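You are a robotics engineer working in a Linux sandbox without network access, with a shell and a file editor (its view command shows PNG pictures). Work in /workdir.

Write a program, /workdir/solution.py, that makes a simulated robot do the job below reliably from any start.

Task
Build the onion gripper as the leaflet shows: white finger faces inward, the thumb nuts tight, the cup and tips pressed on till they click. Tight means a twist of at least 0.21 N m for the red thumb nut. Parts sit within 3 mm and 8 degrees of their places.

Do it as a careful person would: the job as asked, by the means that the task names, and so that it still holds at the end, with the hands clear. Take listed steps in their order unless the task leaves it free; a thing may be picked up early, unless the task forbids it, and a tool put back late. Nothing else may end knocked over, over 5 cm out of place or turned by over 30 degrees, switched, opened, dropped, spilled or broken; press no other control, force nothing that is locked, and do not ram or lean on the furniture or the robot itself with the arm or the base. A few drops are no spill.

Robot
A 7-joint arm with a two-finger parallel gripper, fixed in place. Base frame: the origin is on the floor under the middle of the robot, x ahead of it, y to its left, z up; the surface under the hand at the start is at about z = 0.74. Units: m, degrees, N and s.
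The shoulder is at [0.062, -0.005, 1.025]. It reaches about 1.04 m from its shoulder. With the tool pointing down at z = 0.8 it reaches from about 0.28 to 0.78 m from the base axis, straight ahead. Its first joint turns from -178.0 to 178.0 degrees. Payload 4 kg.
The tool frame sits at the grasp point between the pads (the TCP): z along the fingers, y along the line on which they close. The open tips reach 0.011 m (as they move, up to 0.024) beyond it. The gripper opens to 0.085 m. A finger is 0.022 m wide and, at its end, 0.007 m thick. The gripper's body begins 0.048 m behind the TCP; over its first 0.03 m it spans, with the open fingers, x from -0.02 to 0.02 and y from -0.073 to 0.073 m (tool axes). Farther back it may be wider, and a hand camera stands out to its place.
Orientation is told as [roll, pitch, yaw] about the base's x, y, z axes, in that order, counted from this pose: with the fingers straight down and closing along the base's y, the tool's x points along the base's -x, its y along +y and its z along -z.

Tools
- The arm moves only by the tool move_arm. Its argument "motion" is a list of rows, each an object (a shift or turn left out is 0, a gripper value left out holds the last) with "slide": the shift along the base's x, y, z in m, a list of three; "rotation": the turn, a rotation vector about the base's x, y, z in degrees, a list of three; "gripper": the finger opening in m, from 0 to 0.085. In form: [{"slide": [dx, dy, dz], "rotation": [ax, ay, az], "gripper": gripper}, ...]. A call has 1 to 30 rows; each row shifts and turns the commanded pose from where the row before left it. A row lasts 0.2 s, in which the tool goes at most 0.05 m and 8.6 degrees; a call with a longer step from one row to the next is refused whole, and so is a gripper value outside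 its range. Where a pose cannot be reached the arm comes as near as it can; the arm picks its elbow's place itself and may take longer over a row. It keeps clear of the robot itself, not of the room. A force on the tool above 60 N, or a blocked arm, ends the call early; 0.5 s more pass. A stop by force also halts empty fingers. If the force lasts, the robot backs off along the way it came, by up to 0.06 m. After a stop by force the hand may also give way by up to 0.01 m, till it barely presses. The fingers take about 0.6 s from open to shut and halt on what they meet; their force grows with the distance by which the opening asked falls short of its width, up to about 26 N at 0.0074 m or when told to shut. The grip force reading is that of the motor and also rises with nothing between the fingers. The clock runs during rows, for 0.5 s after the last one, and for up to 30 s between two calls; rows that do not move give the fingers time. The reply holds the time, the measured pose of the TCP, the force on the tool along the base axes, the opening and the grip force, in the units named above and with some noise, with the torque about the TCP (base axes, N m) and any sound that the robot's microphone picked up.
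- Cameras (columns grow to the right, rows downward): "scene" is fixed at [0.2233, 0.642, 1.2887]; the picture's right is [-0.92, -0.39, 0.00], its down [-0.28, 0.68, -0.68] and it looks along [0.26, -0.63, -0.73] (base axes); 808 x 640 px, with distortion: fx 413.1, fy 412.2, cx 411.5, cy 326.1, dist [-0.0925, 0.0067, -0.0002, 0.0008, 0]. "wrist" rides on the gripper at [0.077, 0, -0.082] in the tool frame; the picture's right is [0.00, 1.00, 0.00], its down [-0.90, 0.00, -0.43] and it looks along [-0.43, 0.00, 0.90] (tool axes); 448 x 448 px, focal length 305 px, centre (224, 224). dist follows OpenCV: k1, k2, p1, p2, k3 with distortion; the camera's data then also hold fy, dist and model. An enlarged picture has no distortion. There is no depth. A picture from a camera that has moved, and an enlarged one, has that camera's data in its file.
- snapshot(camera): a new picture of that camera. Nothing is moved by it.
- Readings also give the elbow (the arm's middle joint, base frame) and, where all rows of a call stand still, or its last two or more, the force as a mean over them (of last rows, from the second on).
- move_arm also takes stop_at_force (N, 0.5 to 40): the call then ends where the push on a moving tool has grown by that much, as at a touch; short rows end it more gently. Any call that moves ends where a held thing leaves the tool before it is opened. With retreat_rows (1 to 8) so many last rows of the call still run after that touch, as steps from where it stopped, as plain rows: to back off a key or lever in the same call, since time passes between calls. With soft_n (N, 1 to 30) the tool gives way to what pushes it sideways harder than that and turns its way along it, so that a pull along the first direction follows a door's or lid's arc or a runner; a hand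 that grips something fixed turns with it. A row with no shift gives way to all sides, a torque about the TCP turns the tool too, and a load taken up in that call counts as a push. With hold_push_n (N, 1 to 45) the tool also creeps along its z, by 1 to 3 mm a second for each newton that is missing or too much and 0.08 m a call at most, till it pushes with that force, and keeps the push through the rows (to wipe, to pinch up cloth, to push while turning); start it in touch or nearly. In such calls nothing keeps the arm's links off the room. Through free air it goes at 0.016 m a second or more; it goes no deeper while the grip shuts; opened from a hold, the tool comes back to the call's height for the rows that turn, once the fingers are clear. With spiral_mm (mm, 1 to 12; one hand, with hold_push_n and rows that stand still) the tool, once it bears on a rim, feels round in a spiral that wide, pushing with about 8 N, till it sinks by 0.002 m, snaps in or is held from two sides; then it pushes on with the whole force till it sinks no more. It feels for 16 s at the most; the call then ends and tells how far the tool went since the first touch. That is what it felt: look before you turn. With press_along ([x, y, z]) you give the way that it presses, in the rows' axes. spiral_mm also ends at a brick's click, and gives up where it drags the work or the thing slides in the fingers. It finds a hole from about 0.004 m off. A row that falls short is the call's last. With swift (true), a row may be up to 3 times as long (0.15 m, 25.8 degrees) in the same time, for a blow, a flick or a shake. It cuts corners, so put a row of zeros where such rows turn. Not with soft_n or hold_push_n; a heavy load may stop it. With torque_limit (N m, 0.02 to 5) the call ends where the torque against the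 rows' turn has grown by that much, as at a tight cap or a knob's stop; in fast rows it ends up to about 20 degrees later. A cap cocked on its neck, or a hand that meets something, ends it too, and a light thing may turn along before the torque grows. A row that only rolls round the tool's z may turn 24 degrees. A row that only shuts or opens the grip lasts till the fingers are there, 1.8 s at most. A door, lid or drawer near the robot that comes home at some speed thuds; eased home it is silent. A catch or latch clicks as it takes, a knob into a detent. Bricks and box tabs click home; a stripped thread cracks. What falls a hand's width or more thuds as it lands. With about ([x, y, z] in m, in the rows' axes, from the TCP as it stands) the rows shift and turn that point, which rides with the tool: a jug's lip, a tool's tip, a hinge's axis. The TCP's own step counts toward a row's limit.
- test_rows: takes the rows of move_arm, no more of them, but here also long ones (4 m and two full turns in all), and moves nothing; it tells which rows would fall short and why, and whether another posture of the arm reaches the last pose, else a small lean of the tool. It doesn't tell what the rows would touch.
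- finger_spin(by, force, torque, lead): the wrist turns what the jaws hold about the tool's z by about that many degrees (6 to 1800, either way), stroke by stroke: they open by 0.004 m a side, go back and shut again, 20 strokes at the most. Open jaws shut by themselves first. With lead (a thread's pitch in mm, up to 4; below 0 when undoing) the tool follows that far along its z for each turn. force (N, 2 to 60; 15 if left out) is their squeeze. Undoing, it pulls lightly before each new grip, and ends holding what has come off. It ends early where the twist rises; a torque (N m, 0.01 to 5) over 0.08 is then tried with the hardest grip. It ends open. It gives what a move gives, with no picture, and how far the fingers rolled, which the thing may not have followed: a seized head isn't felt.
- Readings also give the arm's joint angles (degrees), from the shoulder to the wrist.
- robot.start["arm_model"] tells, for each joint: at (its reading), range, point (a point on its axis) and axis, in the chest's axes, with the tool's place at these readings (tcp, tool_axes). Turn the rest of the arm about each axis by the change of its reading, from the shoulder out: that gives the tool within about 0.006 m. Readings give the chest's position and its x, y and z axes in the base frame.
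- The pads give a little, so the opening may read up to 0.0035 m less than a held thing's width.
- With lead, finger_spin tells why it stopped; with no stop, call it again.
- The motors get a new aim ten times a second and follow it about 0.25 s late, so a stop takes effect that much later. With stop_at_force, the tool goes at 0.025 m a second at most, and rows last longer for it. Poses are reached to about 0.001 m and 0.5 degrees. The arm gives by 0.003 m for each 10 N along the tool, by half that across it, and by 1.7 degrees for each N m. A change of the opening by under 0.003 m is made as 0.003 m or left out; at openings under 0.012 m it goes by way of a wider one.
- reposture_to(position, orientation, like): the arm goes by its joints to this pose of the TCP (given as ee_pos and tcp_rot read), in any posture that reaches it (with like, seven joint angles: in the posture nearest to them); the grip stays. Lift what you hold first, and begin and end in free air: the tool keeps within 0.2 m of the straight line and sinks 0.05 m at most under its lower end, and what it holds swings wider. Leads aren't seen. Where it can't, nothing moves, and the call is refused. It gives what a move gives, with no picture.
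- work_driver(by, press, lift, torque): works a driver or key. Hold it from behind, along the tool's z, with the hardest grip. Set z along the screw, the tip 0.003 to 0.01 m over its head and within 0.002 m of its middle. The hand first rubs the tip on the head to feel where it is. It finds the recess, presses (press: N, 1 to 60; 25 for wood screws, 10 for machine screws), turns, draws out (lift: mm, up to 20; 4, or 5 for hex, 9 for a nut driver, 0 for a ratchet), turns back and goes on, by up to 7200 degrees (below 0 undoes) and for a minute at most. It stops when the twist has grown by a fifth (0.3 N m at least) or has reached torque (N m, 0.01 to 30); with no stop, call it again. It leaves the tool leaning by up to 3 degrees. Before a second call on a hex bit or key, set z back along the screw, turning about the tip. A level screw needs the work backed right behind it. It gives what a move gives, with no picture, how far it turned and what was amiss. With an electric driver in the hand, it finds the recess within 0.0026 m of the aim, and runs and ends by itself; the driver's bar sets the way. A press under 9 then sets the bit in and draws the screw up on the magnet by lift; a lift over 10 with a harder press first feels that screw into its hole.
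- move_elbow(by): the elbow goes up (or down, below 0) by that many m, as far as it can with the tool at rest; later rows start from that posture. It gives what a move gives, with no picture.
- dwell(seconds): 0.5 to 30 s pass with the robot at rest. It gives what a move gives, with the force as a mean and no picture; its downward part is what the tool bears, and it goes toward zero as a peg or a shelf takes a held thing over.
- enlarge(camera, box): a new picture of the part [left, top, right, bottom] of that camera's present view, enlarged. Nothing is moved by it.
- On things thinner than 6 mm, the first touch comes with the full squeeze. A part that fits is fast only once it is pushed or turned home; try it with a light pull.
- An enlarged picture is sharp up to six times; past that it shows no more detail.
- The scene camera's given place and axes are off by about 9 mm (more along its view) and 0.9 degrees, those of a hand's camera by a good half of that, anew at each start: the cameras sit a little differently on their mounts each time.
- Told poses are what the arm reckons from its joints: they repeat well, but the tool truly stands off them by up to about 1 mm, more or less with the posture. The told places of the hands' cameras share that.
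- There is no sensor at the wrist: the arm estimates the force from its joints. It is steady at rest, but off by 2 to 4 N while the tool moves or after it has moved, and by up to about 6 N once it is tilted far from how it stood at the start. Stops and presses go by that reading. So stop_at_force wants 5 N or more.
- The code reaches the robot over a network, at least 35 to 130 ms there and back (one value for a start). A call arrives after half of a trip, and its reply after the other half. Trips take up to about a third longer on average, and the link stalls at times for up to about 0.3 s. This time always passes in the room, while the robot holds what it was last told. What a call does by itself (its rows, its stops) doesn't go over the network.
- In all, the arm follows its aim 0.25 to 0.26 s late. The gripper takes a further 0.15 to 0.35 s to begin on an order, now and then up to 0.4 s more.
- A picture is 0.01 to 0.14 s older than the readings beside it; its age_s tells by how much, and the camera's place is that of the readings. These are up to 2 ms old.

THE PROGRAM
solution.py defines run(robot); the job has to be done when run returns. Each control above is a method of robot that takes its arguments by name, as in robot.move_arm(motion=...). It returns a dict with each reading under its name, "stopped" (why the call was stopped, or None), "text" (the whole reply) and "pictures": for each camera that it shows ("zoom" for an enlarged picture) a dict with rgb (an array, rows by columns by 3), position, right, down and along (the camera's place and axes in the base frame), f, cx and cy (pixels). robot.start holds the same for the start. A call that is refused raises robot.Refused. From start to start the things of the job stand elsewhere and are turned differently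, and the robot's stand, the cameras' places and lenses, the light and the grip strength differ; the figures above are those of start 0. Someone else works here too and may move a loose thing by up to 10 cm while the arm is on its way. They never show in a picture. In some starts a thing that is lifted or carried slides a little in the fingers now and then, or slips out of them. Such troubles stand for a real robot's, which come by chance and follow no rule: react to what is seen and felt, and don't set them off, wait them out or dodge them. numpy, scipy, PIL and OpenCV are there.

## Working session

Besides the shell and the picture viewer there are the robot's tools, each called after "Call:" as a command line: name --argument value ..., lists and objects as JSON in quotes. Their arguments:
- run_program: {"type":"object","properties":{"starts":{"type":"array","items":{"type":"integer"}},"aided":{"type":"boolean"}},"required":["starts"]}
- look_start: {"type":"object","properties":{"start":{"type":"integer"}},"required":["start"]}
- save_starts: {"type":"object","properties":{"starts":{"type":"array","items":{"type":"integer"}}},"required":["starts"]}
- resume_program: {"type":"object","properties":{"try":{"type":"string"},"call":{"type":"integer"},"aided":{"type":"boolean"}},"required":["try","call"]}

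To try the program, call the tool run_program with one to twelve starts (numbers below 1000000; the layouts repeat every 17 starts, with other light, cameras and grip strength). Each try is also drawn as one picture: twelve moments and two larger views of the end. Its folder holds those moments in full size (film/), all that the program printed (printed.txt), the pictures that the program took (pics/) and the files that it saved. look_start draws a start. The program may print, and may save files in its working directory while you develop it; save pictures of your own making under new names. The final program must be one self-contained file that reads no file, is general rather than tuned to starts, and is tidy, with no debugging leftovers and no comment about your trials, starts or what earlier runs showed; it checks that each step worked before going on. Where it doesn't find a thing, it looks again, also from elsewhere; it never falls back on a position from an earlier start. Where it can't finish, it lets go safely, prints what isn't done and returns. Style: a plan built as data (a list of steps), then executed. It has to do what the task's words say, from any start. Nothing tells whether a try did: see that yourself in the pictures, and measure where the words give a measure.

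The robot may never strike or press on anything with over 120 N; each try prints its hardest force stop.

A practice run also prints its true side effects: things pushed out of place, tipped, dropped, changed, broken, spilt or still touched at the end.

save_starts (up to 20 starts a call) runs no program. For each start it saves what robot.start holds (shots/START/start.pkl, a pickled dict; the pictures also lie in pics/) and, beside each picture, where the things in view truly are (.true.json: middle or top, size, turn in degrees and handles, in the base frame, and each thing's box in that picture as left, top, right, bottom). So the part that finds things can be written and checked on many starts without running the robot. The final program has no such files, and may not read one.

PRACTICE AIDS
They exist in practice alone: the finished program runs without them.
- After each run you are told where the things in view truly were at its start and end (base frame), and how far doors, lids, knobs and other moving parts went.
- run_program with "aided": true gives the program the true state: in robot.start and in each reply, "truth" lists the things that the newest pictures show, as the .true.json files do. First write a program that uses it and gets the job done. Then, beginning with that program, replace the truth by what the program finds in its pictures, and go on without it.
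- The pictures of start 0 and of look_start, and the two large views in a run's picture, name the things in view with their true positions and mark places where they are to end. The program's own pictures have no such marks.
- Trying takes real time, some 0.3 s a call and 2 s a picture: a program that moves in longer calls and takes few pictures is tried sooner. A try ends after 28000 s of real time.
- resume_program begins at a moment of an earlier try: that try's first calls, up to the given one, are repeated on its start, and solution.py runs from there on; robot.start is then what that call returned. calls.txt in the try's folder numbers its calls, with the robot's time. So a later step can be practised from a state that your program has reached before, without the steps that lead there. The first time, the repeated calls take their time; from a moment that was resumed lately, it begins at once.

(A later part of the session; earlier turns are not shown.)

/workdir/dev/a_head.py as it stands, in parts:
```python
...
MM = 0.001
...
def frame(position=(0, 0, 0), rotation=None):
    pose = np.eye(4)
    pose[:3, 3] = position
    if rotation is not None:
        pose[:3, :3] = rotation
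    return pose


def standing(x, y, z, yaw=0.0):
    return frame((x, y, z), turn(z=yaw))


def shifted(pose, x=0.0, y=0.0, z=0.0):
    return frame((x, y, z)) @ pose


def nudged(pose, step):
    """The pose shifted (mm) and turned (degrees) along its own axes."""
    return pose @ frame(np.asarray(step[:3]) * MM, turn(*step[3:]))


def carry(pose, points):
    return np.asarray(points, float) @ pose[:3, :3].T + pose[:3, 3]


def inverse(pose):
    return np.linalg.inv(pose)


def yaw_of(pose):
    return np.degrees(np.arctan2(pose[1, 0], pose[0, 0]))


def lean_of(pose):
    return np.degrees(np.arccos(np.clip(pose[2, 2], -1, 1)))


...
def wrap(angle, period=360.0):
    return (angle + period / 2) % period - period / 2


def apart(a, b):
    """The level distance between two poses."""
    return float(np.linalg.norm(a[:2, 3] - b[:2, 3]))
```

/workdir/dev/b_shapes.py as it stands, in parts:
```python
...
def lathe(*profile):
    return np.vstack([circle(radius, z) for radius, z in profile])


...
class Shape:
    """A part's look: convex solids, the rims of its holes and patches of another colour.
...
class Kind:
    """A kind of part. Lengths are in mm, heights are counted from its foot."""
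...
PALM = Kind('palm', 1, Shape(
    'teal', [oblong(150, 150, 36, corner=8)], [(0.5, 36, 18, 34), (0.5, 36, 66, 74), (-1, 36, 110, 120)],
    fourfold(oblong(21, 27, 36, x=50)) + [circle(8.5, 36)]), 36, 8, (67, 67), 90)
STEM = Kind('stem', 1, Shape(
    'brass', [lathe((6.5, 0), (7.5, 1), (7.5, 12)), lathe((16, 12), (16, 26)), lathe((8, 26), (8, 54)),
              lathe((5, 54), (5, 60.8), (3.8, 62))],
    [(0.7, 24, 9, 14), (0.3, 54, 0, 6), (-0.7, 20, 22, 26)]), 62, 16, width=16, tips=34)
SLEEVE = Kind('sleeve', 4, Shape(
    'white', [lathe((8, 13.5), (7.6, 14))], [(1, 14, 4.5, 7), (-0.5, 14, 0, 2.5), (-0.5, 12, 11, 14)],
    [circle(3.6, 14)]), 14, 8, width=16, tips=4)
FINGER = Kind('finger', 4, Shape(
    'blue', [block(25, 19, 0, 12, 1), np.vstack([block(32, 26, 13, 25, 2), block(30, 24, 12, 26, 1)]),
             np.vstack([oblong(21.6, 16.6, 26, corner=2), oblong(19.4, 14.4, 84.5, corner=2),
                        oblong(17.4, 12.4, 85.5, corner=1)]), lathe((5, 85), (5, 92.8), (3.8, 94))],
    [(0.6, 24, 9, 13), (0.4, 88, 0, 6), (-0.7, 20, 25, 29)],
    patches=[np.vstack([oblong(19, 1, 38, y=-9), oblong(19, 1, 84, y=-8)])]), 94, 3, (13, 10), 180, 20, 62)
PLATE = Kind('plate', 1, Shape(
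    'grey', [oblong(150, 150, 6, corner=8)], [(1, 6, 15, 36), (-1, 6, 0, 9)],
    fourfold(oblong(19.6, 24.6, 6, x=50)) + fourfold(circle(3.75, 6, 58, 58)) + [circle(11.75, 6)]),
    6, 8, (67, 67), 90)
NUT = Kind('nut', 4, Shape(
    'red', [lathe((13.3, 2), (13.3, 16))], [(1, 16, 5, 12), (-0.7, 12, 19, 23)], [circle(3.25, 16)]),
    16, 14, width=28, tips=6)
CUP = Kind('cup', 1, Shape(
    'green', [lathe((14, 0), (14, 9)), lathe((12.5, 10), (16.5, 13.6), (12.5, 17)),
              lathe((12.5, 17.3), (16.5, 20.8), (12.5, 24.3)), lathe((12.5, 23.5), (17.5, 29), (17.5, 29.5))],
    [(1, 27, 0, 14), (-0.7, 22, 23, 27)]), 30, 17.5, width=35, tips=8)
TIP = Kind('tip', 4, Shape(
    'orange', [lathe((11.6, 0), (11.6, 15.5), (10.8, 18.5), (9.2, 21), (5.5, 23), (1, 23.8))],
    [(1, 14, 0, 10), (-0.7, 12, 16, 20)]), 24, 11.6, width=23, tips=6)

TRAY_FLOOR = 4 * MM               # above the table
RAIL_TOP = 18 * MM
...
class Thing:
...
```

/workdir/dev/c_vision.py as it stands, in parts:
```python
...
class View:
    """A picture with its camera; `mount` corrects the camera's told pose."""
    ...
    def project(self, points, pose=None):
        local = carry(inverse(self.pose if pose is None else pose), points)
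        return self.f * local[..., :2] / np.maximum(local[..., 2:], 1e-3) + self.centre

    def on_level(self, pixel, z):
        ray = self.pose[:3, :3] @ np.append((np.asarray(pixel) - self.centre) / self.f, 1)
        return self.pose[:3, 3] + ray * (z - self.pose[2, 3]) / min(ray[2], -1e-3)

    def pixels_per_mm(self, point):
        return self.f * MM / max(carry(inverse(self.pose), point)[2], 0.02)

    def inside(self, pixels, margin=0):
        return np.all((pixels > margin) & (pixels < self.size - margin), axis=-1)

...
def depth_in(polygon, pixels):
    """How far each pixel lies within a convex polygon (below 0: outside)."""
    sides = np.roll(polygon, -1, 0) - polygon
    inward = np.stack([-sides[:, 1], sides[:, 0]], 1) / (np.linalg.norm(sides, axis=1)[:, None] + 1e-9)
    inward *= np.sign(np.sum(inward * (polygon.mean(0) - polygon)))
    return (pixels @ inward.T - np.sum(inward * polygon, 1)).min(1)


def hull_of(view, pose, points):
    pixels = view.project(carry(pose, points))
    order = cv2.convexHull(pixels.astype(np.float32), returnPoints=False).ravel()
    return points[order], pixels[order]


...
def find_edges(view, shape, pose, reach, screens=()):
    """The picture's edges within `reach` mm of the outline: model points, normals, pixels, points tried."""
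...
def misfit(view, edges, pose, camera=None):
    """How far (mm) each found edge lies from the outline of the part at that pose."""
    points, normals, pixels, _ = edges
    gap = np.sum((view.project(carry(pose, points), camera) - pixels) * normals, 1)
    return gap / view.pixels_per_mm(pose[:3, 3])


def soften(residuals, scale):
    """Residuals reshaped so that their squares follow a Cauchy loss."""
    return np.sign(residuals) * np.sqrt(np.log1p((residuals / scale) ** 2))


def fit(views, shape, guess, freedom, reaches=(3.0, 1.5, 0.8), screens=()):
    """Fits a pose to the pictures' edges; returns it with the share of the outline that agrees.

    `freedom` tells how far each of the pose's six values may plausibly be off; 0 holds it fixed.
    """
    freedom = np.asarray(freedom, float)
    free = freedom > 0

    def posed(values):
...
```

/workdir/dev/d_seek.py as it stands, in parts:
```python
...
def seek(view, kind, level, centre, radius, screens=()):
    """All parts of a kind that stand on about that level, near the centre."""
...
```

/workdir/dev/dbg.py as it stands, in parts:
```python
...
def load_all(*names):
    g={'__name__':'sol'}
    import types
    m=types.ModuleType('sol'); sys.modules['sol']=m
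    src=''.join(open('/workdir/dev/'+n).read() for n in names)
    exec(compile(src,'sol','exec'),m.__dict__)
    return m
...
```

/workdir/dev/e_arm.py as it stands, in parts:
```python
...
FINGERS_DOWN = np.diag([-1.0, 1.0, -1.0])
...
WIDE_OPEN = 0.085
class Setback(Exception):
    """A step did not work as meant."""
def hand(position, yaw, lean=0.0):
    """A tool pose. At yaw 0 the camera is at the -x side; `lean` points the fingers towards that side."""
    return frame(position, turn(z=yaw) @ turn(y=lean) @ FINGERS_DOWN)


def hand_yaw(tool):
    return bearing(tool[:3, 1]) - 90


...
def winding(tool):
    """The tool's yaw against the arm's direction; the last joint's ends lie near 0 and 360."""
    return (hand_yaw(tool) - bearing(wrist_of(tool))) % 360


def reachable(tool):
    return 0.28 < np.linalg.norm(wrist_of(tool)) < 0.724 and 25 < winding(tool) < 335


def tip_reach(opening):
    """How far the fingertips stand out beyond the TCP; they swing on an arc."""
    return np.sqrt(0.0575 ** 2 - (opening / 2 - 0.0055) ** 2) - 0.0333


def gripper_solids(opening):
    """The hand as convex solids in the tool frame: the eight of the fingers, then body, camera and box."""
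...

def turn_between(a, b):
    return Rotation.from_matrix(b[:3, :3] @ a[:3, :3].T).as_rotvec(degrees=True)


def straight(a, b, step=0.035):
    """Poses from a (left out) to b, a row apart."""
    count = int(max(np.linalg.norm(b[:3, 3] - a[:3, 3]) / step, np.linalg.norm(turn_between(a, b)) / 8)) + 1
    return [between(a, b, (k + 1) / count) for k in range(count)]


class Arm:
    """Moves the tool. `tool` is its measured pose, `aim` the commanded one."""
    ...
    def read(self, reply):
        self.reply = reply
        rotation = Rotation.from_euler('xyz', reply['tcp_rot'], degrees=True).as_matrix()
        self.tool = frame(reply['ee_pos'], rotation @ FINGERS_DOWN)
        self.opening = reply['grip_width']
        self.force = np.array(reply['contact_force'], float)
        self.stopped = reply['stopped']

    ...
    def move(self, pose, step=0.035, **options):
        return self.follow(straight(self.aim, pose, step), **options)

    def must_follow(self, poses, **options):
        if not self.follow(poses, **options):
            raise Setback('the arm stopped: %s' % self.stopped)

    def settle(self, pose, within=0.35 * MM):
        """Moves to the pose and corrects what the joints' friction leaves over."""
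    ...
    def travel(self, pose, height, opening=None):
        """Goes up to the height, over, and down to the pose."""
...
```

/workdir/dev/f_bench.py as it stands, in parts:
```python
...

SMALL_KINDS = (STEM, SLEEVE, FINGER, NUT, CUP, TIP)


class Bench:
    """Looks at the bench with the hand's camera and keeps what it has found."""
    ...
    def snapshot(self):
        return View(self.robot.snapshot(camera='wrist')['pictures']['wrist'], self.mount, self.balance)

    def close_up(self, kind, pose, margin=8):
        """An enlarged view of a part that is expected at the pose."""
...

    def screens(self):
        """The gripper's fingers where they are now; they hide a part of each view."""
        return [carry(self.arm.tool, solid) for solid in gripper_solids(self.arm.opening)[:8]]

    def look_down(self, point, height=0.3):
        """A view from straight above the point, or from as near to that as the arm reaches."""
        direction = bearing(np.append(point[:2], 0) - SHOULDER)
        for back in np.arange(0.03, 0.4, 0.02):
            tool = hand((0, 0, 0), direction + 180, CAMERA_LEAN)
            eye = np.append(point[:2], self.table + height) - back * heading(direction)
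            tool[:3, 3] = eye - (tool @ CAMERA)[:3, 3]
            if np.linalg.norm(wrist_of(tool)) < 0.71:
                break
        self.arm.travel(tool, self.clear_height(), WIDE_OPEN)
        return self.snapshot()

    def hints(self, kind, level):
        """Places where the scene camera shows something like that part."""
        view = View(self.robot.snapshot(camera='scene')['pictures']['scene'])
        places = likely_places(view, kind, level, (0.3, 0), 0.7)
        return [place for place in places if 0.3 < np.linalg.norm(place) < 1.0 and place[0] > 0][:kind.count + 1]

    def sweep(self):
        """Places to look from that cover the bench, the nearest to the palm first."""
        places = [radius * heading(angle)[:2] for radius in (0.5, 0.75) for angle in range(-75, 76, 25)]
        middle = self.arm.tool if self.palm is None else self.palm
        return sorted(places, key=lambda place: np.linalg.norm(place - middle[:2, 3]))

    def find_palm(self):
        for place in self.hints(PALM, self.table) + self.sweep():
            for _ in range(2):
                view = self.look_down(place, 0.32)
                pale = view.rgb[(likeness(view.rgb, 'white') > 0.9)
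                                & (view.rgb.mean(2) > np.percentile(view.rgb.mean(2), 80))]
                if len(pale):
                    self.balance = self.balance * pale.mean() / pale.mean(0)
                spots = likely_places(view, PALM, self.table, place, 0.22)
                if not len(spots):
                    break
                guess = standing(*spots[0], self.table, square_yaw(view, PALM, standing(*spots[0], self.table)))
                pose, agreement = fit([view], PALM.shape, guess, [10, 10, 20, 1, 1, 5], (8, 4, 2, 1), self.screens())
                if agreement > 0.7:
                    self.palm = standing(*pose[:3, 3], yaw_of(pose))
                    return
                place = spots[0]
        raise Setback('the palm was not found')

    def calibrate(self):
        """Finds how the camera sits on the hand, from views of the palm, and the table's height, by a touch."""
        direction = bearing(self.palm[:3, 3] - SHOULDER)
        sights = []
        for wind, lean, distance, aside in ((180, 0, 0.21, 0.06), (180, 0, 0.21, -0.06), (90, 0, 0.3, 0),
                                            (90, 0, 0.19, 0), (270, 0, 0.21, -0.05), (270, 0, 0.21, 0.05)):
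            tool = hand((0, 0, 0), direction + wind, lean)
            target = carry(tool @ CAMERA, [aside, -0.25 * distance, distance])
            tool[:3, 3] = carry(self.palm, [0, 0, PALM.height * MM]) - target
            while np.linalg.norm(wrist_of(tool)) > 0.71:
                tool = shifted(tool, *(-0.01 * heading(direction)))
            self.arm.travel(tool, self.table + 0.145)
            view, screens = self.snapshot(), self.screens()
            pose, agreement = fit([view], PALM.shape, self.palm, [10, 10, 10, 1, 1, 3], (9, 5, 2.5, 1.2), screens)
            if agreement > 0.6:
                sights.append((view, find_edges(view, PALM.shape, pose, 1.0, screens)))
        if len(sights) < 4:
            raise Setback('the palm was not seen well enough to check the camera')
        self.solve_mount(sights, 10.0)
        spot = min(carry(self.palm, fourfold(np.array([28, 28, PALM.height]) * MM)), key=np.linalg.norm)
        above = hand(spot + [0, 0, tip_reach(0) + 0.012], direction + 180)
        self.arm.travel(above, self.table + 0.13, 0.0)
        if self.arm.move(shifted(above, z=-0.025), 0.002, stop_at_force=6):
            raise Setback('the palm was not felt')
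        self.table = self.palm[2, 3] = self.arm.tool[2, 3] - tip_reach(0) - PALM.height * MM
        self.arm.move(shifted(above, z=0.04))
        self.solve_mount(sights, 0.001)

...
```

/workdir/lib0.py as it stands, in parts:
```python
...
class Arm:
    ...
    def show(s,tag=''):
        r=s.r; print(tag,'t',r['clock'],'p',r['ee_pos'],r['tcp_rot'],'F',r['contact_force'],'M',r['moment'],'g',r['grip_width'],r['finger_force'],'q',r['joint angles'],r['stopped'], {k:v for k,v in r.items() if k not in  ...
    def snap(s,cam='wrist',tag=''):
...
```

View /workdir/start0/pics/000_scene.png

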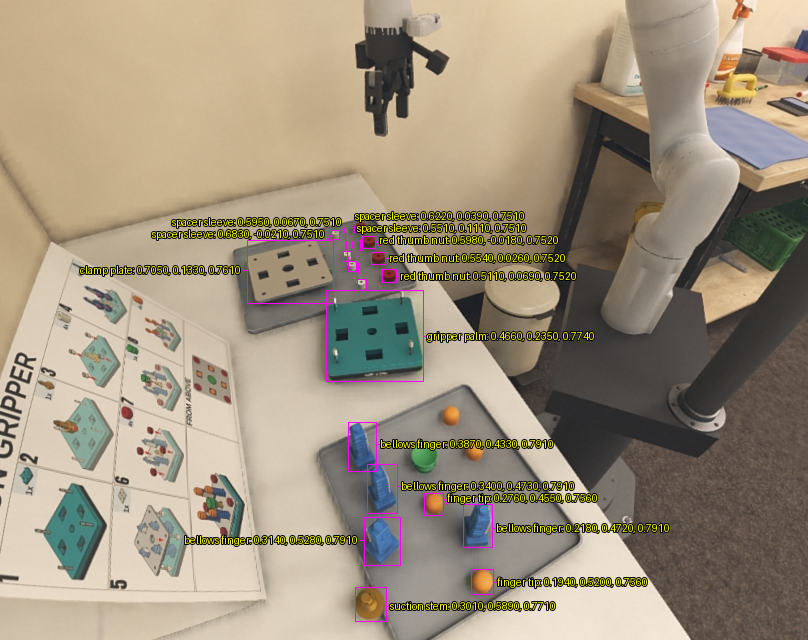

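```bash
cd /workdir; ls pics runs/005_start13 runs/005_start13/pics runs/004_start13/pics; cat shots/13/pics/*scene*.true.json | head -c 5000
```

```text
pics:
a.png
b.png
mont0.png
mont1.png
mont2.png

runs/004_start13/pics:
000_scene.json
000_scene.png
000_wrist.json
000_wrist.png
003_wrist.json
003_wrist.png
005_wrist.json
005_wrist.png
008_wrist.json
008_wrist.png
010_wrist.json
010_wrist.png
012_wrist.json
012_wrist.png
015_wrist.json
015_wrist.png
020_zoom.json
020_zoom.png
022_zoom.json
022_zoom.png
026_zoom.json
026_zoom.png
028_zoom.json
028_zoom.png
032_zoom.json
032_zoom.png
034_zoom.json
034_zoom.png
038_zoom.json
038_zoom.png
040_zoom.json
040_zoom.png
044_zoom.json
044_zoom.png
046_zoom.json
046_zoom.png

runs/005_start13:
calls.txt
film
film.png
log.pkl
pics
printed.txt
solution.py

runs/005_start13/pics:
000_scene.json
000_scene.png
000_wrist.json
000_wrist.png
001_scene.json
001_scene.png
004_wrist.json
004_wrist.png
006_wrist.json
006_wrist.png
008_wrist.json
008_wrist.png
011_wrist.json
011_wrist.png
013_wrist.json
013_wrist.png
016_wrist.json
016_wrist.png
018_wrist.json
018_wrist.png
023_scene.json
023_scene.png
027_wrist.json
027_wrist.png
028_scene.json
028_scene.png
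031_wrist.json
031_wrist.png
032_scene.json
032_scene.png
035_wrist.json
035_wrist.png
{"time_s": 0.0, "things": [{"name": "gripper palm", "centre": [0.473, 0.261, 0.774], "size": [0.15, 0.15, 0.068], "yaw": -165.0, "tilt": 0, "foot_top_z": [0.74, 0.808], "box": [394, 285, 495, 357]}, {"name": "bellows finger", "centre": [0.302, 0.524, 0.791], "size": [0.032, 0.026, 0.094], "yaw": 126.0, "tilt": 0, "foot_top_z": [0.744, 0.838], "box": [335, 245, 352, 284]}, {"name": "bellows finger", "centre": [0.215, 0.545, 0.791], "size": [0.032, 0.026, 0.094], "yaw": 45.0, "tilt": 0, "foot_top_z": [0.744, 0.838], "box": [298, 245, 314, 284]}, {"name": "bellows finger", "centre": [0.346, 0.486, 0.791], "size": [0.032, 0.026, 0.094], "yaw": -47.0, "tilt": 0, "foot_top_z": [0.744, 0.838], "box": [355, 250, 372, 290]}, {"name": "bellows finger", "centre": [0.389, 0.441, 0.791], "size": [0.032, 0.026, 0.094], "yaw": -47.0, "tilt": 0, "foot_top_z": [0.744, 0.838], "box": [376, 255, 394, 296]}, {"name": "spacer sleeve", "centre": [0.551, 0.111, 0.751], "size": [0.016, 0.016, 0.014], "yaw": -45.0, "tilt": 0, "foot_top_z": [0.744, 0.758], "box": [503, 361, 514, 373]}, {"name": "spacer sleeve", "centre": [0.595, 0.067, 0.751], "size": [0.016, 0.016, 0.014], "yaw": -45.0, "tilt": 0, "foot_top_z": [0.744, 0.758], "box": [536, 373, 547, 384]}, {"name": "spacer sleeve", "centre": [0.639, 0.023, 0.751], "size": [0.016, 0.016, 0.014], "yaw": -45.0, "tilt": 0, "foot_top_z": [0.744, 0.758], "box": [571, 385, 582, 396]}, {"name": "spacer sleeve", "centre": [0.681, -0.046, 0.751], "size": [0.016, 0.016, 0.014], "yaw": -133.0, "tilt": 0, "foot_top_z": [0.744, 0.758], "box": [614, 407, 626, 420]}, {"name": "suction stem", "centre": [0.239, 0.496, 0.775], "size": [0.032, 0.032, 0.062], "yaw": -47.0, "tilt":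 0, "foot_top_z": [0.744, 0.806], "box": [310, 265, 326, 292]}, {"name": "clamp plate", "centre": [0.705, 0.133, 0.761], "size": [0.15, 0.15, 0.006], "yaw": -45.0, "tilt": 0, "foot_top_z": [0.758, 0.764], "box": [529, 315, 624, 379]}, {"name": "red thumb nut", "centre": [0.511, 0.069, 0.752], "size": [0.028, 0.028, 0.016], "yaw": -45.0, "tilt": 0, "foot_top_z": [0.744, 0.76], "box": [488, 376, 505, 392]}, {"name": "finger tip", "centre": [0.266, 0.457, 0.756], "size": [0.023, 0.023, 0.024], "yaw": 67.0, "tilt": 0, "foot_top_z": [0.744, 0.767], "box": [326, 286, 337, 298]}, {"name": "red thumb nut", "centre": [0.554, 0.026, 0.752], "size": [0.028, 0.028, 0.016], "yaw": -45.0, "tilt": 0, "foot_top_z": [0.744, 0.76], "box": [522, 388, 540, 404]}, {"name": "finger tip", "centre": [0.19, 0.483, 0.756], "size": [0.023, 0.023, 0.024], "yaw": -37.0, "tilt": 0, "foot_top_z": [0.744, 0.767], "box": [292, 285, 304, 298]}, {"name": "red thumb nut", "centre": [0.598, -0.018, 0.752], "size": [0.028, 0.028, 0.016], "yaw": -45.0, "tilt": 0, "foot_top_z": [0.744, 0.76], "box": [558, 401, 576, 418]}]}
```

```bash
cd /workdir; python mont.py pics/a.png 3 runs/005_start13/pics/027_wrist.png runs/005_start13/pics/031_wrist.png runs/005_start13/pics/035_wrist.png; cat mont.py; cat runs/005_start13/calls.txt | cut -c1-200; cat runs/005_start13/printed.txt
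```

```text
import sys
from PIL import Image
out=sys.argv[1]; n=int(sys.argv[2]); fs=sys.argv[3:]
ims=[Image.open(f).convert('RGB') for f in fs]
w=max(i.width for i in ims); h=max(i.height for i in ims)
W=Image.new('RGB',(w*n,h*((len(ims)+n-1)//n)))
for i,im in enumerate(ims): W.paste(im,((i%n)*w,(i//n)*h))
W.save(out)
1 0.2 s snapshot
2 13.4 s move_arm
3 13.5 s snapshot
4 15.1 s move_arm
5 15.2 s snapshot
6 16.6 s move_arm
7 16.7 s snapshot
8 19.8 s move_arm
9 19.9 s snapshot
10 21.4 s move_arm
11 21.5 s snapshot
12 26.8 s move_arm
13 26.9 s snapshot
14 28.4 s move_arm
15 28.5 s snapshot
16 32.3 s move_arm
17 35.4 s move_arm
18 36.4 s move_arm
19 36.6 s snapshot
20 59.4 s move_arm
21 61.7 s move_arm
22 61.8 s snapshot
23 61.9 s snapshot
24 94.2 s move_arm
25 94.3 s snapshot
26 94.4 s snapshot
27 105.8 s move_arm
28 105.8 s snapshot
palm [0.47220908 0.26003565 0.74382113] 14.818339655323198 [0.99784297 0.98186812 1.02056268] [39.1, 6.2, 6.1, 125.7, -3.2, 22.7, 3.7]
palm [0.47208491 0.26023173 0.73986365] 14.942924068561238 mount [-2.19 -1.69  3.93] [-0.19  0.4  -0.09] [33.7, 31.8, 5.6, 101.2, -3.9, 47.0, 6.1]
nut [[0.639, -0.052], [0.593, -0.008], [0.547, 0.036], [0.501, 0.08]]
[12.0, 24.5, 10.9, 104.2, -11.6, 26.7, 10.6]
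finger [[0.275, 0.521], [0.186, 0.56], [0.367, 0.461], [0.323, 0.506]]
[65.1, 18.8, -3.1, 113.5, 3.1, 22.6, -3.0]
tip [[0.264, 0.346], [0.163, 0.484], [0.22, 0.392], [0.241, 0.461], [0.241, 0.484]]
[61.3, 2.3, -6.2, 135.8, 0.2, 16.5, 0.0]
real 109.44527840614319
```

View /workdir/pics/a.png

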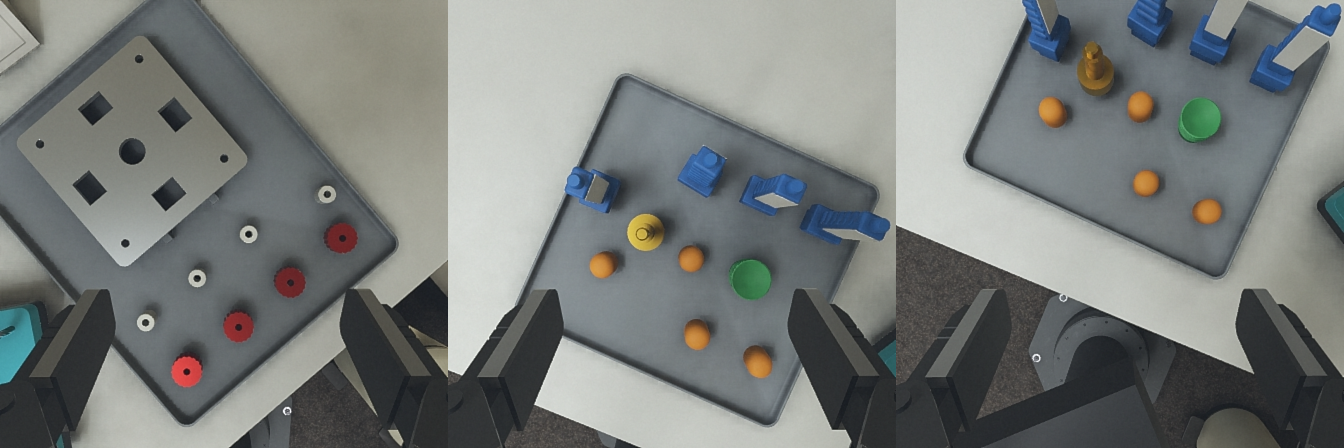

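```bash
cd /workdir; ls -l --time-style=full-iso runs/005_start13 runs/005_start16 runs/005_start13/pics runs/005_start16/pics | awk '{print $7,$9}' | sed -n '1,16p;40,50p' ; tail -1 runs/005_start16/printed.txt
cat > dev/t7.py <<'E'
import sys; sys.path.insert(0,'/workdir/dev')
from dbg import *
S=load_all('a_head.py','b_shapes.py','c_vision.py','d_seek.py','e_arm.py','f_bench.py')
from sol import *
st=pickle.load(open('/workdir/shots/0/start.pkl','rb')); p=st['pictures']['scene']
v=View(p)
K=np.array([[p['f'],0,p['cx']],[0,p['fy'],p['cy']],[0,0,1]])
def und(px): return cv2.undistortPoints(np.array([[px]],float),K,np.array(p['dist']),P=K)[0,0]
a=v.on_level(und((232,345)),0.745); b=v.on_level(und((265,598)),0.745); print(a,b,np.linalg.norm(a-b))
d=(b-a)/np.linalg.norm(b-a)
for z in np.arange(0.8,1.1,0.01):
    c=v.on_level(und((55,243)),z); print(round(z,2),np.round(c,3),round((c-a)@d,3),round(np.linalg.norm(np.cross(d,c-a)[2]),3))
E
python dev/t7.py
```

```text
 
 
00:00:00.000000000 calls.txt
14:48:22.447725770 film
00:00:00.000000000 film.png
14:48:14.675725770 log.pkl
14:48:14.645550127 pics
14:48:14.675725770 printed.txt
14:46:23.125832239 solution.py
 
 
 
00:00:00.000000000 000_scene.json
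00:00:00.000000000 000_scene.png
00:00:00.000000000 000_wrist.json
00:00:00.000000000 000_wrist.png
00:00:00.000000000 031_wrist.png
00:00:00.000000000 032_scene.json
00:00:00.000000000 032_scene.png
00:00:00.000000000 035_wrist.json
00:00:00.000000000 035_wrist.png
 
 
 
00:00:00.000000000 calls.txt
14:48:24.307725770 film
00:00:00.000000000 film.png
real 109.38068389892578
[0.69019079 0.3410434  0.745     ] [0.40859934 0.63810815 0.745     ] 0.40931797670753706
0.8 [1.218 0.298 0.8  ] -0.394 0.354
0.81 [1.198 0.305 0.81 ] -0.375 0.344
0.82 [1.178 0.312 0.82 ] -0.356 0.334
0.83 [1.157 0.319 0.83 ] -0.337 0.324
0.84 [1.137 0.327 0.84 ] -0.318 0.314
0.85 [1.117 0.334 0.85 ] -0.299 0.304
0.86 [1.096 0.341 0.86 ] -0.28 0.294
0.87 [1.076 0.348 0.87 ] -0.261 0.284
0.88 [1.056 0.355 0.88 ] -0.241 0.274
0.89 [1.035 0.362 0.89 ] -0.222 0.265
0.9 [1.015 0.369 0.9  ] -0.203 0.255
0.91 [0.994 0.376 0.91 ] -0.184 0.245
0.92 [0.974 0.383 0.92 ] -0.165 0.235
0.93 [0.954 0.39  0.93 ] -0.146 0.225
0.94 [0.933 0.397 0.94 ] -0.127 0.215
0.95 [0.913 0.404 0.95 ] -0.108 0.205
0.96 [0.893 0.411 0.96 ] -0.089 0.195
0.97 [0.872 0.418 0.97 ] -0.069 0.185
0.98 [0.852 0.425 0.98 ] -0.05 0.175
0.99 [0.832 0.432 0.99 ] -0.031 0.165
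1.0 [0.811 0.439 1.   ] -0.012 0.155
1.01 [0.791 0.446 1.01 ] 0.007 0.145
1.02 [0.77  0.453 1.02 ] 0.026 0.135
1.03 [0.75 0.46 1.03] 0.045 0.125
1.04 [0.73  0.467 1.04 ] 0.064 0.115
1.05 [0.709 0.474 1.05 ] 0.083 0.105
1.06 [0.689 0.481 1.06 ] 0.103 0.096
1.07 [0.669 0.488 1.07 ] 0.122 0.086
1.08 [0.648 0.495 1.08 ] 0.141 0.076
1.09 [0.628 0.502 1.09 ] 0.16 0.066
1.1 [0.608 0.509 1.1  ] 0.179 0.056
```

```bash
cd /workdir; cat > dev/g_grips.py <<'E'

# ---------------------------------------------------------------- choosing a grip

def surface_points(solids, spacing=0.004):
    """Points along the lines between each solid's corners."""
    points = []
    for corners in solids:
        for k, a in enumerate(corners):
            for b in corners[k + 1:]:
                points.append(np.linspace(a, b, int(np.linalg.norm(b - a) / spacing) + 2))
    return np.unique(np.round(np.vstack(points) / 0.002), axis=0) * 0.002


def clearance(points, things):
    """The least distance from the points to the things, each taken as standing prisms."""
    least = 0.05
    for thing in things:
        if np.min(np.linalg.norm(points[::20, :2] - thing.pose[:2, 3], axis=1)) > 0.05 + 2 * thing.kind.half[0] * MM:
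            continue
        local = carry(inverse(thing.pose), points)
        for solid in thing.kind.shape.solids:
            if thing.kind.period:
                aside = np.linalg.norm(np.maximum(np.abs(local[:, :2]) - solid[:, :2].max(0), 0), axis=1)
            else:
                aside = np.linalg.norm(local[:, :2], axis=1) - solid[:, 0].max()
            least = min(least, np.maximum(aside, local[:, 2] - solid[:, 2].max()).min())
    return least


def grip_on(kind, yaw, lean):
    """The tool's pose in the frame of a part that it holds."""
    tool = hand((0, 0, 0), yaw, lean)
    along = tool[:3, 2]
    tip = 0.005 * along * [1, 1, 0] + [0, 0, kind.tips * MM + 0.011 * abs(np.sin(np.radians(lean)))]
    return frame(tip - tip_reach(kind.width * MM) * along, tool[:3, :3])


def lifted(tool, height):
    return shifted(tool, z=max(0.0, height - tool[2, 3]))


def awkwardness(tool, height, hand_points, things):
    """The cost of working at this pose, which is come to from that height; infinite where it can't be done."""
    if not (reachable(tool) and reachable(lifted(tool, height))):
        return np.inf
    points = carry(tool, hand_points)
    room = clearance(points[points[:, 2] < tool[2, 3] + 0.11], things)
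    if room < 0.002:
        return np.inf
    return 3 * max(0.0, 0.012 - room) / MM + abs(winding(tool) - 180) / 20
E
cat > dev/h_build.py <<'E'

# ---------------------------------------------------------------- the work

@dataclass
class Step:
    name: str
    kind: Kind
    seat: np.ndarray              # the part's last pose, in the palm's frame
    entry: float                  # how far above the seat it meets its hole or its pin, in mm
    method: str


LEANS = (0, 4, -4, 8, -8, 12, -12, 16, -16, 20, -20, 25, -25, 30, -30)


class Builder:
    """Takes the parts one by one and fits them."""

    def __init__(self, robot):
        self.robot = robot
        self.arm = Arm(robot)
        self.bench = Bench(robot, self.arm)
        self.held = None              # the part in the hand, with its pose in the tool's frame
        self.source = None            # the tool's pose when it took the part

    def room_opening(self, kind):
        return min((kind.width + 14) * MM, WIDE_OPEN)

    def carry_height(self, kind):
        return self.bench.highest() + (kind.tips + 45) * MM

    def seat_tool(self, step, grip, points):
        """The best pose of the tool for putting a part that is held so on its seat, and its cost."""
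        seat = self.bench.palm @ step.seat
        yaws = [0] if step.kind is FINGER else range(0, 360, step.kind.period or 15)
        others = self.bench.obstacles(with_palm=False)
        tools = [seat @ standing(0, 0, 0, yaw) @ grip for yaw in yaws]
        costs = [awkwardness(tool, self.carry_height(step.kind), points, others) for tool in tools]
        return tools[int(np.argmin(costs))], min(costs)

    def choose_grip(self, step, things):
        """The part and the grip on it that are the easiest to take and to put in place."""
        kind, height = step.kind, self.carry_height(step.kind)
        points = surface_points(gripper_solids(self.room_opening(kind)))
        best = (np.inf, None, None)
        for lean in LEANS:
            if abs(lean) > best[0]:
                break
            placing = {}
            for thing in things:
                others = [other for other in self.bench.obstacles() if other is not thing]
                for yaw in range(0, 360, 90 if kind.period else 15):
                    grip = grip_on(kind, yaw, lean)
                    cost = abs(lean) + awkwardness(thing.pose @ grip, height, points, others)
                    if cost >= best[0]:
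                        continue
                    key = yaw if kind.period else 0
                    if key not in placing:
                        placing[key] = self.seat_tool(step, grip, points)[1]
                    if cost + placing[key] < best[0]:
                        best = (cost + placing[key], thing, grip)
        if best[1] is None:
            raise Setback('there is no way to take a %s' % kind.name)
        return best[1:]

    def fetch(self, step):
        """Takes a part of the step's kind and lifts it."""
        arm, bench, kind = self.arm, self.bench, step.kind
        thing, grip = self.choose_grip(step, bench.find(kind))
        for _ in range(4):
            arm.travel(lifted(thing.pose @ grip, self.carry_height(kind)), self.carry_height(kind),
                       self.room_opening(kind))
            aimed = thing.pose @ grip
            bench.refresh(bench.snapshot(), thing.pose[:2, 3], 0.11)
            near = [other for other in bench.find(kind) if apart(other.pose, aimed) < 0.03]
            thing, grip = self.choose_grip(step, near or bench.find(kind))
            if apart(thing.pose @ grip, arm.tool) < 0.02 and np.linalg.norm(turn_between(thing.pose @ grip, arm.tool)) < 35:
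                break
        sights = []
        self.watch(thing, sights, 'A')
        arm.must_follow(straight(arm.aim, lifted(thing.pose @ grip, arm.aim[2, 3])))
        arm.must_follow(straight(arm.aim, shifted(thing.pose @ grip, z=(kind.height - kind.tips + 10) * MM), 0.02))
        self.watch(thing, sights, 'B')
        if not arm.move(shifted(thing.pose @ grip, z=0.001), 0.004, stop_at_force=7):
            note('descent stopped', arm.stopped, (arm.tool[2, 3] - (thing.pose @ grip)[2, 3]) / MM)
            raise Setback('the hand met something beside the %s' % kind.name)
        self.watch(thing, sights, 'C')
        arm.settle(thing.pose @ grip, 0.5 * MM)
        self.source = arm.tool
        width = arm.grip(0.0)
        note('gripped', kind.name, width, arm.reply['finger_force'], 'lean', round(lean_of(arm.tool @ frame(rotation=FINGERS_DOWN)), 1))
        if width < 0.5 * kind.width * MM:
            raise Setback('the %s was missed' % kind.name)
        bench.loose.remove(thing)
        self.held = Thing(kind, inverse(arm.tool) @ thing.pose)
        self.held.pose[1, 3] = 0
        if kind.period:
            twist = wrap(hand_yaw(inverse(self.held.pose)), 90)
        else:
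            twist = hand_yaw(inverse(self.held.pose))
        self.held.pose = self.held.pose @ standing(0, 0, 0, twist)
        arm.must_follow(straight(arm.aim, shifted(arm.aim, z=0.015), 0.008))

    def watch(self, thing, sights, tag=''):
        """Takes one more close view of a part that stands still, and fits its pose to all of them."""
        kind = thing.kind
        view, screens = self.bench.close_up(kind, thing.pose), self.bench.screens(but=thing)
        freedom = np.array([5, 5, 2, 0, 0, 10 if kind.period else 0])
        pose, agreement = fit([view], kind.shape, thing.pose, freedom, (4, 2, 0.8), screens)
        if agreement < 0.4:
            note('watch', tag, kind.name, 'agreement', round(agreement, 2))
            self.bench.loose.remove(thing)
            raise Setback('the %s is no longer where it was seen' % kind.name)
        sights.append((view, find_edges(view, kind.shape, pose, 0.6, screens)))
        before = thing.pose
        thing.pose = solve_pose(sights, thing.pose, freedom * [1, 1, 1 if len(sights) > 1 else 0, 1, 1, 1])
        note('watch', tag, kind.name, np.round(thing.pose[:3, 3] / MM, 1), round(yaw_of(thing.pose), 1), 'single', np.round((pose[:3, 3] - thing.pose[:3, 3]) / MM, 1), round(agreement, 2))

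    def check_held(self):
        """Looks how the part sits in the hand."""
        arm, kind = self.arm, self.held.kind
        guess = arm.tool @ self.held.pose
        view, screens = self.bench.close_up(kind, guess), self.bench.hand_screens()
        closing = np.abs(self.held.pose[1, :2]) > 0.7
        freedom = [*np.where(closing, 0.5, 2), 1, *np.where(closing, 3, 0.7), 1.5 if kind.period else 0]
        pose, agreement = fit([view], kind.shape, guess, freedom, (3, 1.5, 0.8), screens)
        change = inverse(guess) @ pose
        note('held', kind.name, np.round(change[:3, 3] / MM, 2), np.round(turn_between(np.eye(4), change), 1), round(agreement, 2), arm.opening)
        if agreement < 0.4:
            raise Setback('the %s is not seen well in the hand' % kind.name)
        self.held.pose = inverse(arm.tool) @ pose

    def held_screens(self):
        return [carry(self.arm.tool @ self.held.pose, solid) for solid in self.held.kind.shape.solids]

    def bring(self, step):
        """Brings the held part to just above where it enters; returns the tool's pose at the seat."""
        arm, bench, kind = self.arm, self.bench, step.kind
        points = surface_points(gripper_solids(self.room_opening(kind)))
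        for _ in range(3):
            tool, cost = self.seat_tool(step, inverse(self.held.pose), points)
            if cost == np.inf:
                raise Setback('the %s cannot be put in place as it is held' % kind.name)
            place = inverse(bench.palm) @ tool @ self.held.pose
            arm.travel(lifted(tool, self.carry_height(kind)), self.carry_height(kind))
            if bench.track_palm(self.held_screens()) < 0.01:
                break

        def seated():
            return bench.palm @ place @ inverse(self.held.pose)

        arm.must_follow(straight(arm.aim, lifted(seated(), arm.aim[2, 3])))
        arm.must_follow(straight(arm.aim, shifted(seated(), z=(step.entry + 12) * MM), 0.02))
        self.check_held()
        bench.track_palm(self.held_screens())
        arm.settle(shifted(seated(), z=(step.entry + 3) * MM))
        note('settled', np.round((arm.tool[:3, 3] - seated()[:3, 3]) / MM, 2), np.round(turn_between(seated(), arm.tool), 2))
        return seated()

    def let_go(self):
        kind, self.held = self.held.kind, None
        self.arm.grip(self.room_opening(kind))
        self.arm.must_follow(straight(self.arm.aim, shifted(self.arm.aim, z=(kind.height - kind.tips + 12) * MM), 0.01))

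    def set_down(self, step):
        arm = self.arm
        seated = self.bring(step)
        arm.move(shifted(arm.aim, z=seated[2, 3] - 0.003 - arm.tool[2, 3]), 0.002, stop_at_force=7)
        short = arm.tool[2, 3] - seated[2, 3]
        note('down', np.round((arm.tool[:3, 3] - seated[:3, 3]) / MM, 2), arm.force, arm.stopped)
        if short > 0.003:
            raise Setback('the %s did not go in' % step.kind.name)
        self.let_go()
        self.confirm(step)

    def confirm(self, step):
        """Looks whether the part sits on its seat."""
        bench, kind = self.bench, step.kind
        seat = bench.palm @ step.seat
        view = bench.close_up(kind, seat)
        pose, agreement = fit([view], kind.shape, seat, [2, 2, 1, 0, 0, 5 if kind.period else 0], screens=bench.screens())
        note('confirm', kind.name, np.round((inverse(seat) @ pose)[:3, 3] / MM, 2), round(yaw_of(inverse(seat) @ pose), 1), round(agreement, 2))
        bench.fitted.append(Thing(kind, step.seat))

    def perform(self, step):
        self.fetch(step)
        getattr(self, step.method)(step)


def seat_at(x, y, z, yaw=0.0):
    return standing(x * MM, y * MM, z * MM, yaw)


CORNERS = [(58, 58), (-58, 58), (-58, -58), (58, -58)]
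POCKETS = [(50, 0, -90), (0, 50, 0), (-50, 0, 90), (0, -50, 180)]
PLAN = ([Step('stem', STEM, seat_at(0, 0, 24), 12, 'set_down')]
        + [Step('sleeve %d' % (k + 1), SLEEVE, seat_at(x, y, 36), 32, 'set_down') for k, (x, y) in enumerate(CORNERS)]
        + [Step('finger %d' % (k + 1), FINGER, seat_at(x, y, 24, yaw), 12, 'set_down')
           for k, (x, y, yaw) in enumerate(POCKETS)])
E
python - <<'E'
import re
p='/workdir/dev/c_vision.py'; s=open(p).read()
old=s[s.index('def fit(views'):]
new='''def solve_pose(sights, guess, freedom, scale=0.25, start=None):
    """The pose that best fits the edges found in some views.

    `freedom` tells how far each of the pose's six values may plausibly be off; 0 holds it fixed.
    """
    freedom = np.asarray(freedom, float)
    free = freedom > 0

    def posed(values):
        step = np.zeros(6)
        step[free] = values
        return nudged(guess, step)

    def residuals(values):
        pose = posed(values)
        gaps = np.concatenate([misfit(view, edges, pose) for view, edges in sights])
        return np.concatenate([soften(gaps, scale), values / freedom[free]])

    change = inverse(guess) @ (guess if start is None else start)
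    values = np.append(change[:3, 3] / MM, turn_between(np.eye(4), change))[free]
    return posed(least_squares(residuals, np.round(values, 3), x_scale=1.0, max_nfev=15, xtol=1e-4, ftol=1e-4).x)


def fit(views, shape, guess, freedom, reaches=(3.0, 1.5, 0.8), screens=()):
    """Fits a pose to the pictures' edges; returns it with the share of the outline that agrees."""
    pose = guess
    for reach in reaches:
        sights = [(view, find_edges(view, shape, pose, reach, screens)) for view in views]
        if sum(len(edges[0]) for _, edges in sights) < 12:
            return guess, 0.0
        pose = solve_pose(sights, guess, freedom, reach / 3, pose)
    agreeing = sum(np.sum(np.abs(misfit(view, edges, pose)) < max(0.5, 1 / view.pixels_per_mm(pose[:3, 3])))
                   for view, edges in sights)
    return pose, agreeing / sum(edges[3] for _, edges in sights)

'''
open(p,'w').write(s.replace(old,new))
p='/workdir/dev/e_arm.py'; s=open(p).read()
tb=s[s.index('def turn_between'):s.index('def straight')]
s=s.replace(tb,'').replace('< 0.724 and','< 0.716 and')
open(p,'w').write(s)
p='/workdir/dev/a_head.py'; s=open(p).read()
s=s.replace('def yaw_of',tb+'def yaw_of')
open(p,'w').write(s)
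p='/workdir/dev/f_bench.py'; s=open(p).read()
old=s[s.index('    def screens(self)'):s.index('    def look_down')]
new='''    def assembly(self):
        return [Thing(thing.kind, self.palm @ thing.pose) for thing in self.fitted]

    def obstacles(self, with_palm=True):
        studs = [Thing(STUD, self.palm @ standing(x * MM, y * MM, 0)) for x, y in CORNERS]
        return self.loose + self.assembly() + ([Thing(PALM, self.palm)] + studs if with_palm else [])

    def highest(self):
        """The height of the tallest thing on the bench."""
        return max([self.table + TRAY_FLOOR + FINGER.height * MM]
                   + [thing.pose[2, 3] + thing.kind.height * MM for thing in self.assembly()])

    def hand_screens(self):
        """The gripper's fingers where they are now; they hide a part of each view."""
        return [carry(self.arm.tool, solid) for solid in gripper_solids(self.arm.opening)[:8]]

    def screens(self, but=None):
        """What may hide a part: the gripper's fingers, and the tall parts."""
        tall = [thing for thing in self.loose + (self.assembly() if self.fitted else [])
                if thing.kind in (FINGER, STEM) and thing is not but]
        return self.hand_screens() + [carry(thing.pose, solid) for thing in tall for solid in thing.kind.shape.solids]

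    def missing(self, kind):
        return kind.count - sum(thing.kind is kind for thing in self.fitted)

    def refresh(self, view, centre, radius):
        """Brings the list of the loose parts near the centre up to date."""
        screens = self.hand_screens()

        def in_plain_view(thing):
            pixel = view.project(carry(thing.pose, [[0, 0, thing.kind.height * MM / 2]]))
            return (np.linalg.norm(thing.pose[:2, 3] - centre) < radius - 0.005 and view.inside(pixel, 15)[0]
                    and all(depth_in(hull_of(view, np.eye(4), screen)[1], pixel)[0] < -15 for screen in screens))

        for kind in KINDS:
            if not self.missing(kind):
                continue
            level = self.table + (RAIL_TOP if kind is PLATE else TRAY_FLOOR)
            found = [thing for thing in seek(view, kind, level, centre, radius, screens)
                     if np.abs(carry(inverse(self.palm), thing.pose[:3, 3])[:2]).max() > 0.08]
            self.loose = found + [old for old in self.loose if old.kind is not kind or not (
                in_plain_view(old) or any(apart(old.pose, new.pose) < 0.015 for new in found))]

    def find(self, kind):
        """The loose parts of a kind; looks for them if none is known."""
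        def known():
            return [thing for thing in self.loose if thing.kind is kind]

        if not known():
            level = self.table + TRAY_FLOOR
            for place in self.hints(kind, level) + self.sweep():
                self.refresh(self.look_down(place), place, 0.22)
                note('looked for', kind.name, np.round(place, 3), [(t.kind.name, np.round(t.pose[:2, 3], 3).tolist()) for t in self.loose])
                if known():
                    break
            else:
                raise Setback('no %s was found' % kind.name)
        return known()

    def track_palm(self, screens):
        """Brings the palm's pose up to date from where the hand is; returns by how much it changed."""
        view, screens = self.snapshot(), screens + self.screens()
        pose, agreement = fit([view], PALM.shape, self.palm, [5, 5, 1, 0, 0, 3], (4, 2, 1), screens)
        note('palm', np.round((pose[:3, 3] - self.palm[:3, 3]) / MM, 2), round(yaw_of(pose) - yaw_of(self.palm), 2), round(agreement, 2))
        if agreement < 0.5:
            raise Setback('the palm is not where it was')
        change, self.palm = apart(pose, self.palm), pose
        return change

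'''
s=s.replace(old,new).replace('SMALL_KINDS = (STEM, SLEEVE, FINGER, NUT, CUP, TIP)\n\n\n','')
s=s.replace("10, 10, 20, 1, 1, 5], (8, 4, 2, 1), self.screens())","10, 10, 20, 1, 1, 5], (8, 4, 2, 1), self.hand_screens())").replace("self.snapshot(), self.screens()\n","self.snapshot(), self.hand_screens()\n")
open(p,'w').write(s)
p='/workdir/dev/b_shapes.py'; s=open(p).read()
s=s.replace("TRAY_FLOOR = 4","""STUD = Kind('stud', 4, Shape('grey', [lathe((3, 36), (3, 67.2), (2.2, 68))], []), 68, 3)
KINDS = (STEM, SLEEVE, FINGER, PLATE, NUT, CUP, TIP)
CORNERS = [(58, 58), (-58, 58), (-58, -58), (58, -58)]

TRAY_FLOOR = 4""").replace("width=16, tips=34","width=16, tips=39").replace("width=16, tips=4)","width=16, tips=3.5)")
open(p,'w').write(s)
p='/workdir/dev/h_build.py'; s=open(p).read()
s=s.replace("CORNERS = [(58, 58), (-58, 58), (-58, -58), (58, -58)]\n","")
open(p,'w').write(s)
E
cat >> dev/dbg.py <<'E'
FILES=('a_head.py','b_shapes.py','c_vision.py','d_seek.py','e_arm.py','f_bench.py','g_grips.py','h_build.py')
import time
class Proxy:
    """counts calls"""
    def __init__(s,robot,n=0): s._r=robot; s.n=n; s.start=robot.start; s.Refused=robot.Refused; s.clock=0
    def __getattr__(s,name):
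        f=getattr(s._r,name)
        def call(**k):
            s.n+=1; r=f(**k); s.clock=r.get('clock',s.clock); s.last=r
            for key in r:
                if 'sound' in key or 'heard' in key: s.note('SOUND',key,r[key])
            return r
        return call
    def note(s,*a):
        with open('notes.txt','a') as f: print('[%d %.0fs]'%(s.n,s.clock),*a,file=f)
def kind_of(S,name): return {k.name:k for k in S.KINDS}[name]
def save_state(S,b,P,k,fn):
    be=b.bench; T=lambda L:[(t.kind.name,t.pose) for t in L]
    d={a:v for a,v in be.__dict__.items() if a not in('robot','arm','loose','fitted')}
    pickle.dump(dict(n=P.n,k=k,bench=d,loose=T(be.loose),fitted=T(be.fitted),aim=b.arm.aim,held=T([b.held]) if b.held else None,source=b.source),open(fn,'wb'))
    P.note('STATE',fn,'call',P.n)
def load_state(S,b,P,fn):
    d=pickle.load(open(fn,'rb')); be=b.bench; T=lambda L:[S.Thing(kind_of(S,n),p) for n,p in L]
    be.__dict__.update(d['bench']); be.loose=T(d['loose']); be.fitted=T(d['fitted']); b.arm.aim=d['aim']; P.n=d['n']
    b.held=T(d['held'])[0] if d['held'] else None; b.source=d['source']
    return d['k']
E
cat > solution.py <<'E'
import sys; sys.path.insert(0,'/workdir/dev')
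from dbg import *
import traceback, os
S=load_all(*FILES)
from sol import *
def run(robot):
    t0=time.time(); c0=time.process_time()
    P=Proxy(robot); S.note=P.note
    b=Builder(P); k0=0
    cfg=eval(open('/workdir/dev/cfg.txt').read())
    try:
        if cfg.get('state'): k0=load_state(S,b,P,cfg['state'])
        else:
            b.bench.find_palm(); b.bench.calibrate()
            P.note('palm',b.bench.palm[:3,3],yaw_of(b.bench.palm),'mount',np.round(b.bench.mount[:3,3]*1000,2),np.round(turn_between(np.eye(4),b.bench.mount),2))
        for k in range(k0,min(len(PLAN),cfg.get('until',99))):
            save_state(S,b,P,k,'state%02d.pkl'%k)
            P.note('=====',PLAN[k].name)
            b.perform(PLAN[k])
        save_state(S,b,P,k+1,'state%02d.pkl'%(k+1))
    except Exception:
        P.note(traceback.format_exc()); print(traceback.format_exc()[-300:])
    print('real %.0f cpu %.0f'%(time.time()-t0,time.process_time()-c0))
E
echo "{'until':9}" > dev/cfg.txt
cat > dev/t8.py <<'E'
import sys; sys.path.insert(0,'/workdir/dev')
from dbg import *
S=load_all(*FILES)
from sol import *
import json,glob
S.note=print
names={'bellows finger':FINGER,'spacer sleeve':SLEEVE,'suction stem':STEM,'clamp plate':PLATE,'red thumb nut':NUT,'finger tip':TIP}
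class R: pass
for s in map(int,sys.argv[1:]):
    r=R(); r.start=pickle.load(open('/workdir/shots/%d/start.pkl'%s,'rb'))
    b=Builder(r); be=b.bench
    for t in json.load(open(glob.glob('/workdir/shots/%d/pics/*scene*.true.json'%s)[0]))['things']:
        p=standing(*t['centre'][:2],t['foot_top_z'][0],t['yaw'])
        if t['name']=='gripper palm': be.palm=p
        elif t['name'] in names: be.loose.append(Thing(names[t['name']],p))
    out=[]
    t0=time.time()
    for st in PLAN[:9]:
        try: th,g=b.choose_grip(st,be.find(st.kind))
        except Exception as e: out.append(str(e)); break
        tool=th.pose@g
        pts=surface_points(gripper_solids(b.room_opening(st.kind)))
        t2,c=b.seat_tool(st,g,pts)
        out.append('%s L%d w%d r%.0f/w%d'%(st.kind.name[:2],round(lean_of(tool@frame(rotation=FINGERS_DOWN))),winding(tool),1000*clearance(carry(tool,pts),[o for o in be.obstacles() if o is not th]),winding(t2)))
        be.loose.remove(th); be.fitted.append(Thing(st.kind,st.seat))
    print(s,round(time.time()-t0,1),len(pts),out)
E
python dev/t8.py 0 3 13 15 16
```

```text
0 2.0 4038 ['st L0 w186 r23/w179', 'sl L0 w181 r22/w186', 'sl L0 w182 r25/w173', 'sl L0 w161 r13/w186', 'sl L0 w172 r21/w172', 'fi L0 w223 r38/w186', 'fi L0 w177 r12/w179', 'fi L0 w182 r15/w173', 'fi L0 w260 r38/w89']
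3 1.2 4038 ['st L8 w174 r28/w183', 'sl L0 w185 r26/w180', 'sl L0 w174 r21/w176', 'sl L8 w186 r13/w184', 'sl L12 w181 r24/w174', 'fi L0 w171 r36/w208', 'fi L0 w264 r15/w215', 'fi L0 w181 r12/w126', 'fi L0 w176 r50/w210']
13 1.8 4038 ['st L0 w197 r11/w177', 'sl L0 w182 r25/w182', 'sl L0 w177 r21/w185', 'sl L0 w186 r31/w173', 'sl L0 w172 r21/w183', 'fi L0 w150 r12/w160', 'fi L0 w253 r32/w168', 'fi L0 w169 r50/w164', 'fi L0 w150 r38/w157']
15 1.4 4038 ['st L0 w186 r28/w180', 'sl L0 w173 r21/w173', 'sl L4 w161 r13/w184', 'sl L8 w194 r12/w173', 'sl L16 w171 r22/w175', 'fi L0 w186 r50/w197', 'fi L0 w180 r12/w110', 'fi L0 w185 r12/w194', 'fi L0 w100 r50/w190']
16 2.2 4038 ['st L0 w186 r35/w183', 'sl L8 w179 r22/w186', 'sl L4 w174 r24/w177', 'sl L4 w151 r12/w180', 'sl L8 w172 r24/w174', 'fi L4 w174 r12/w110', 'fi L8 w168 r6/w198', 'fi L8 w164 r35/w195', 'fi L25 w263 r45/w97']
```

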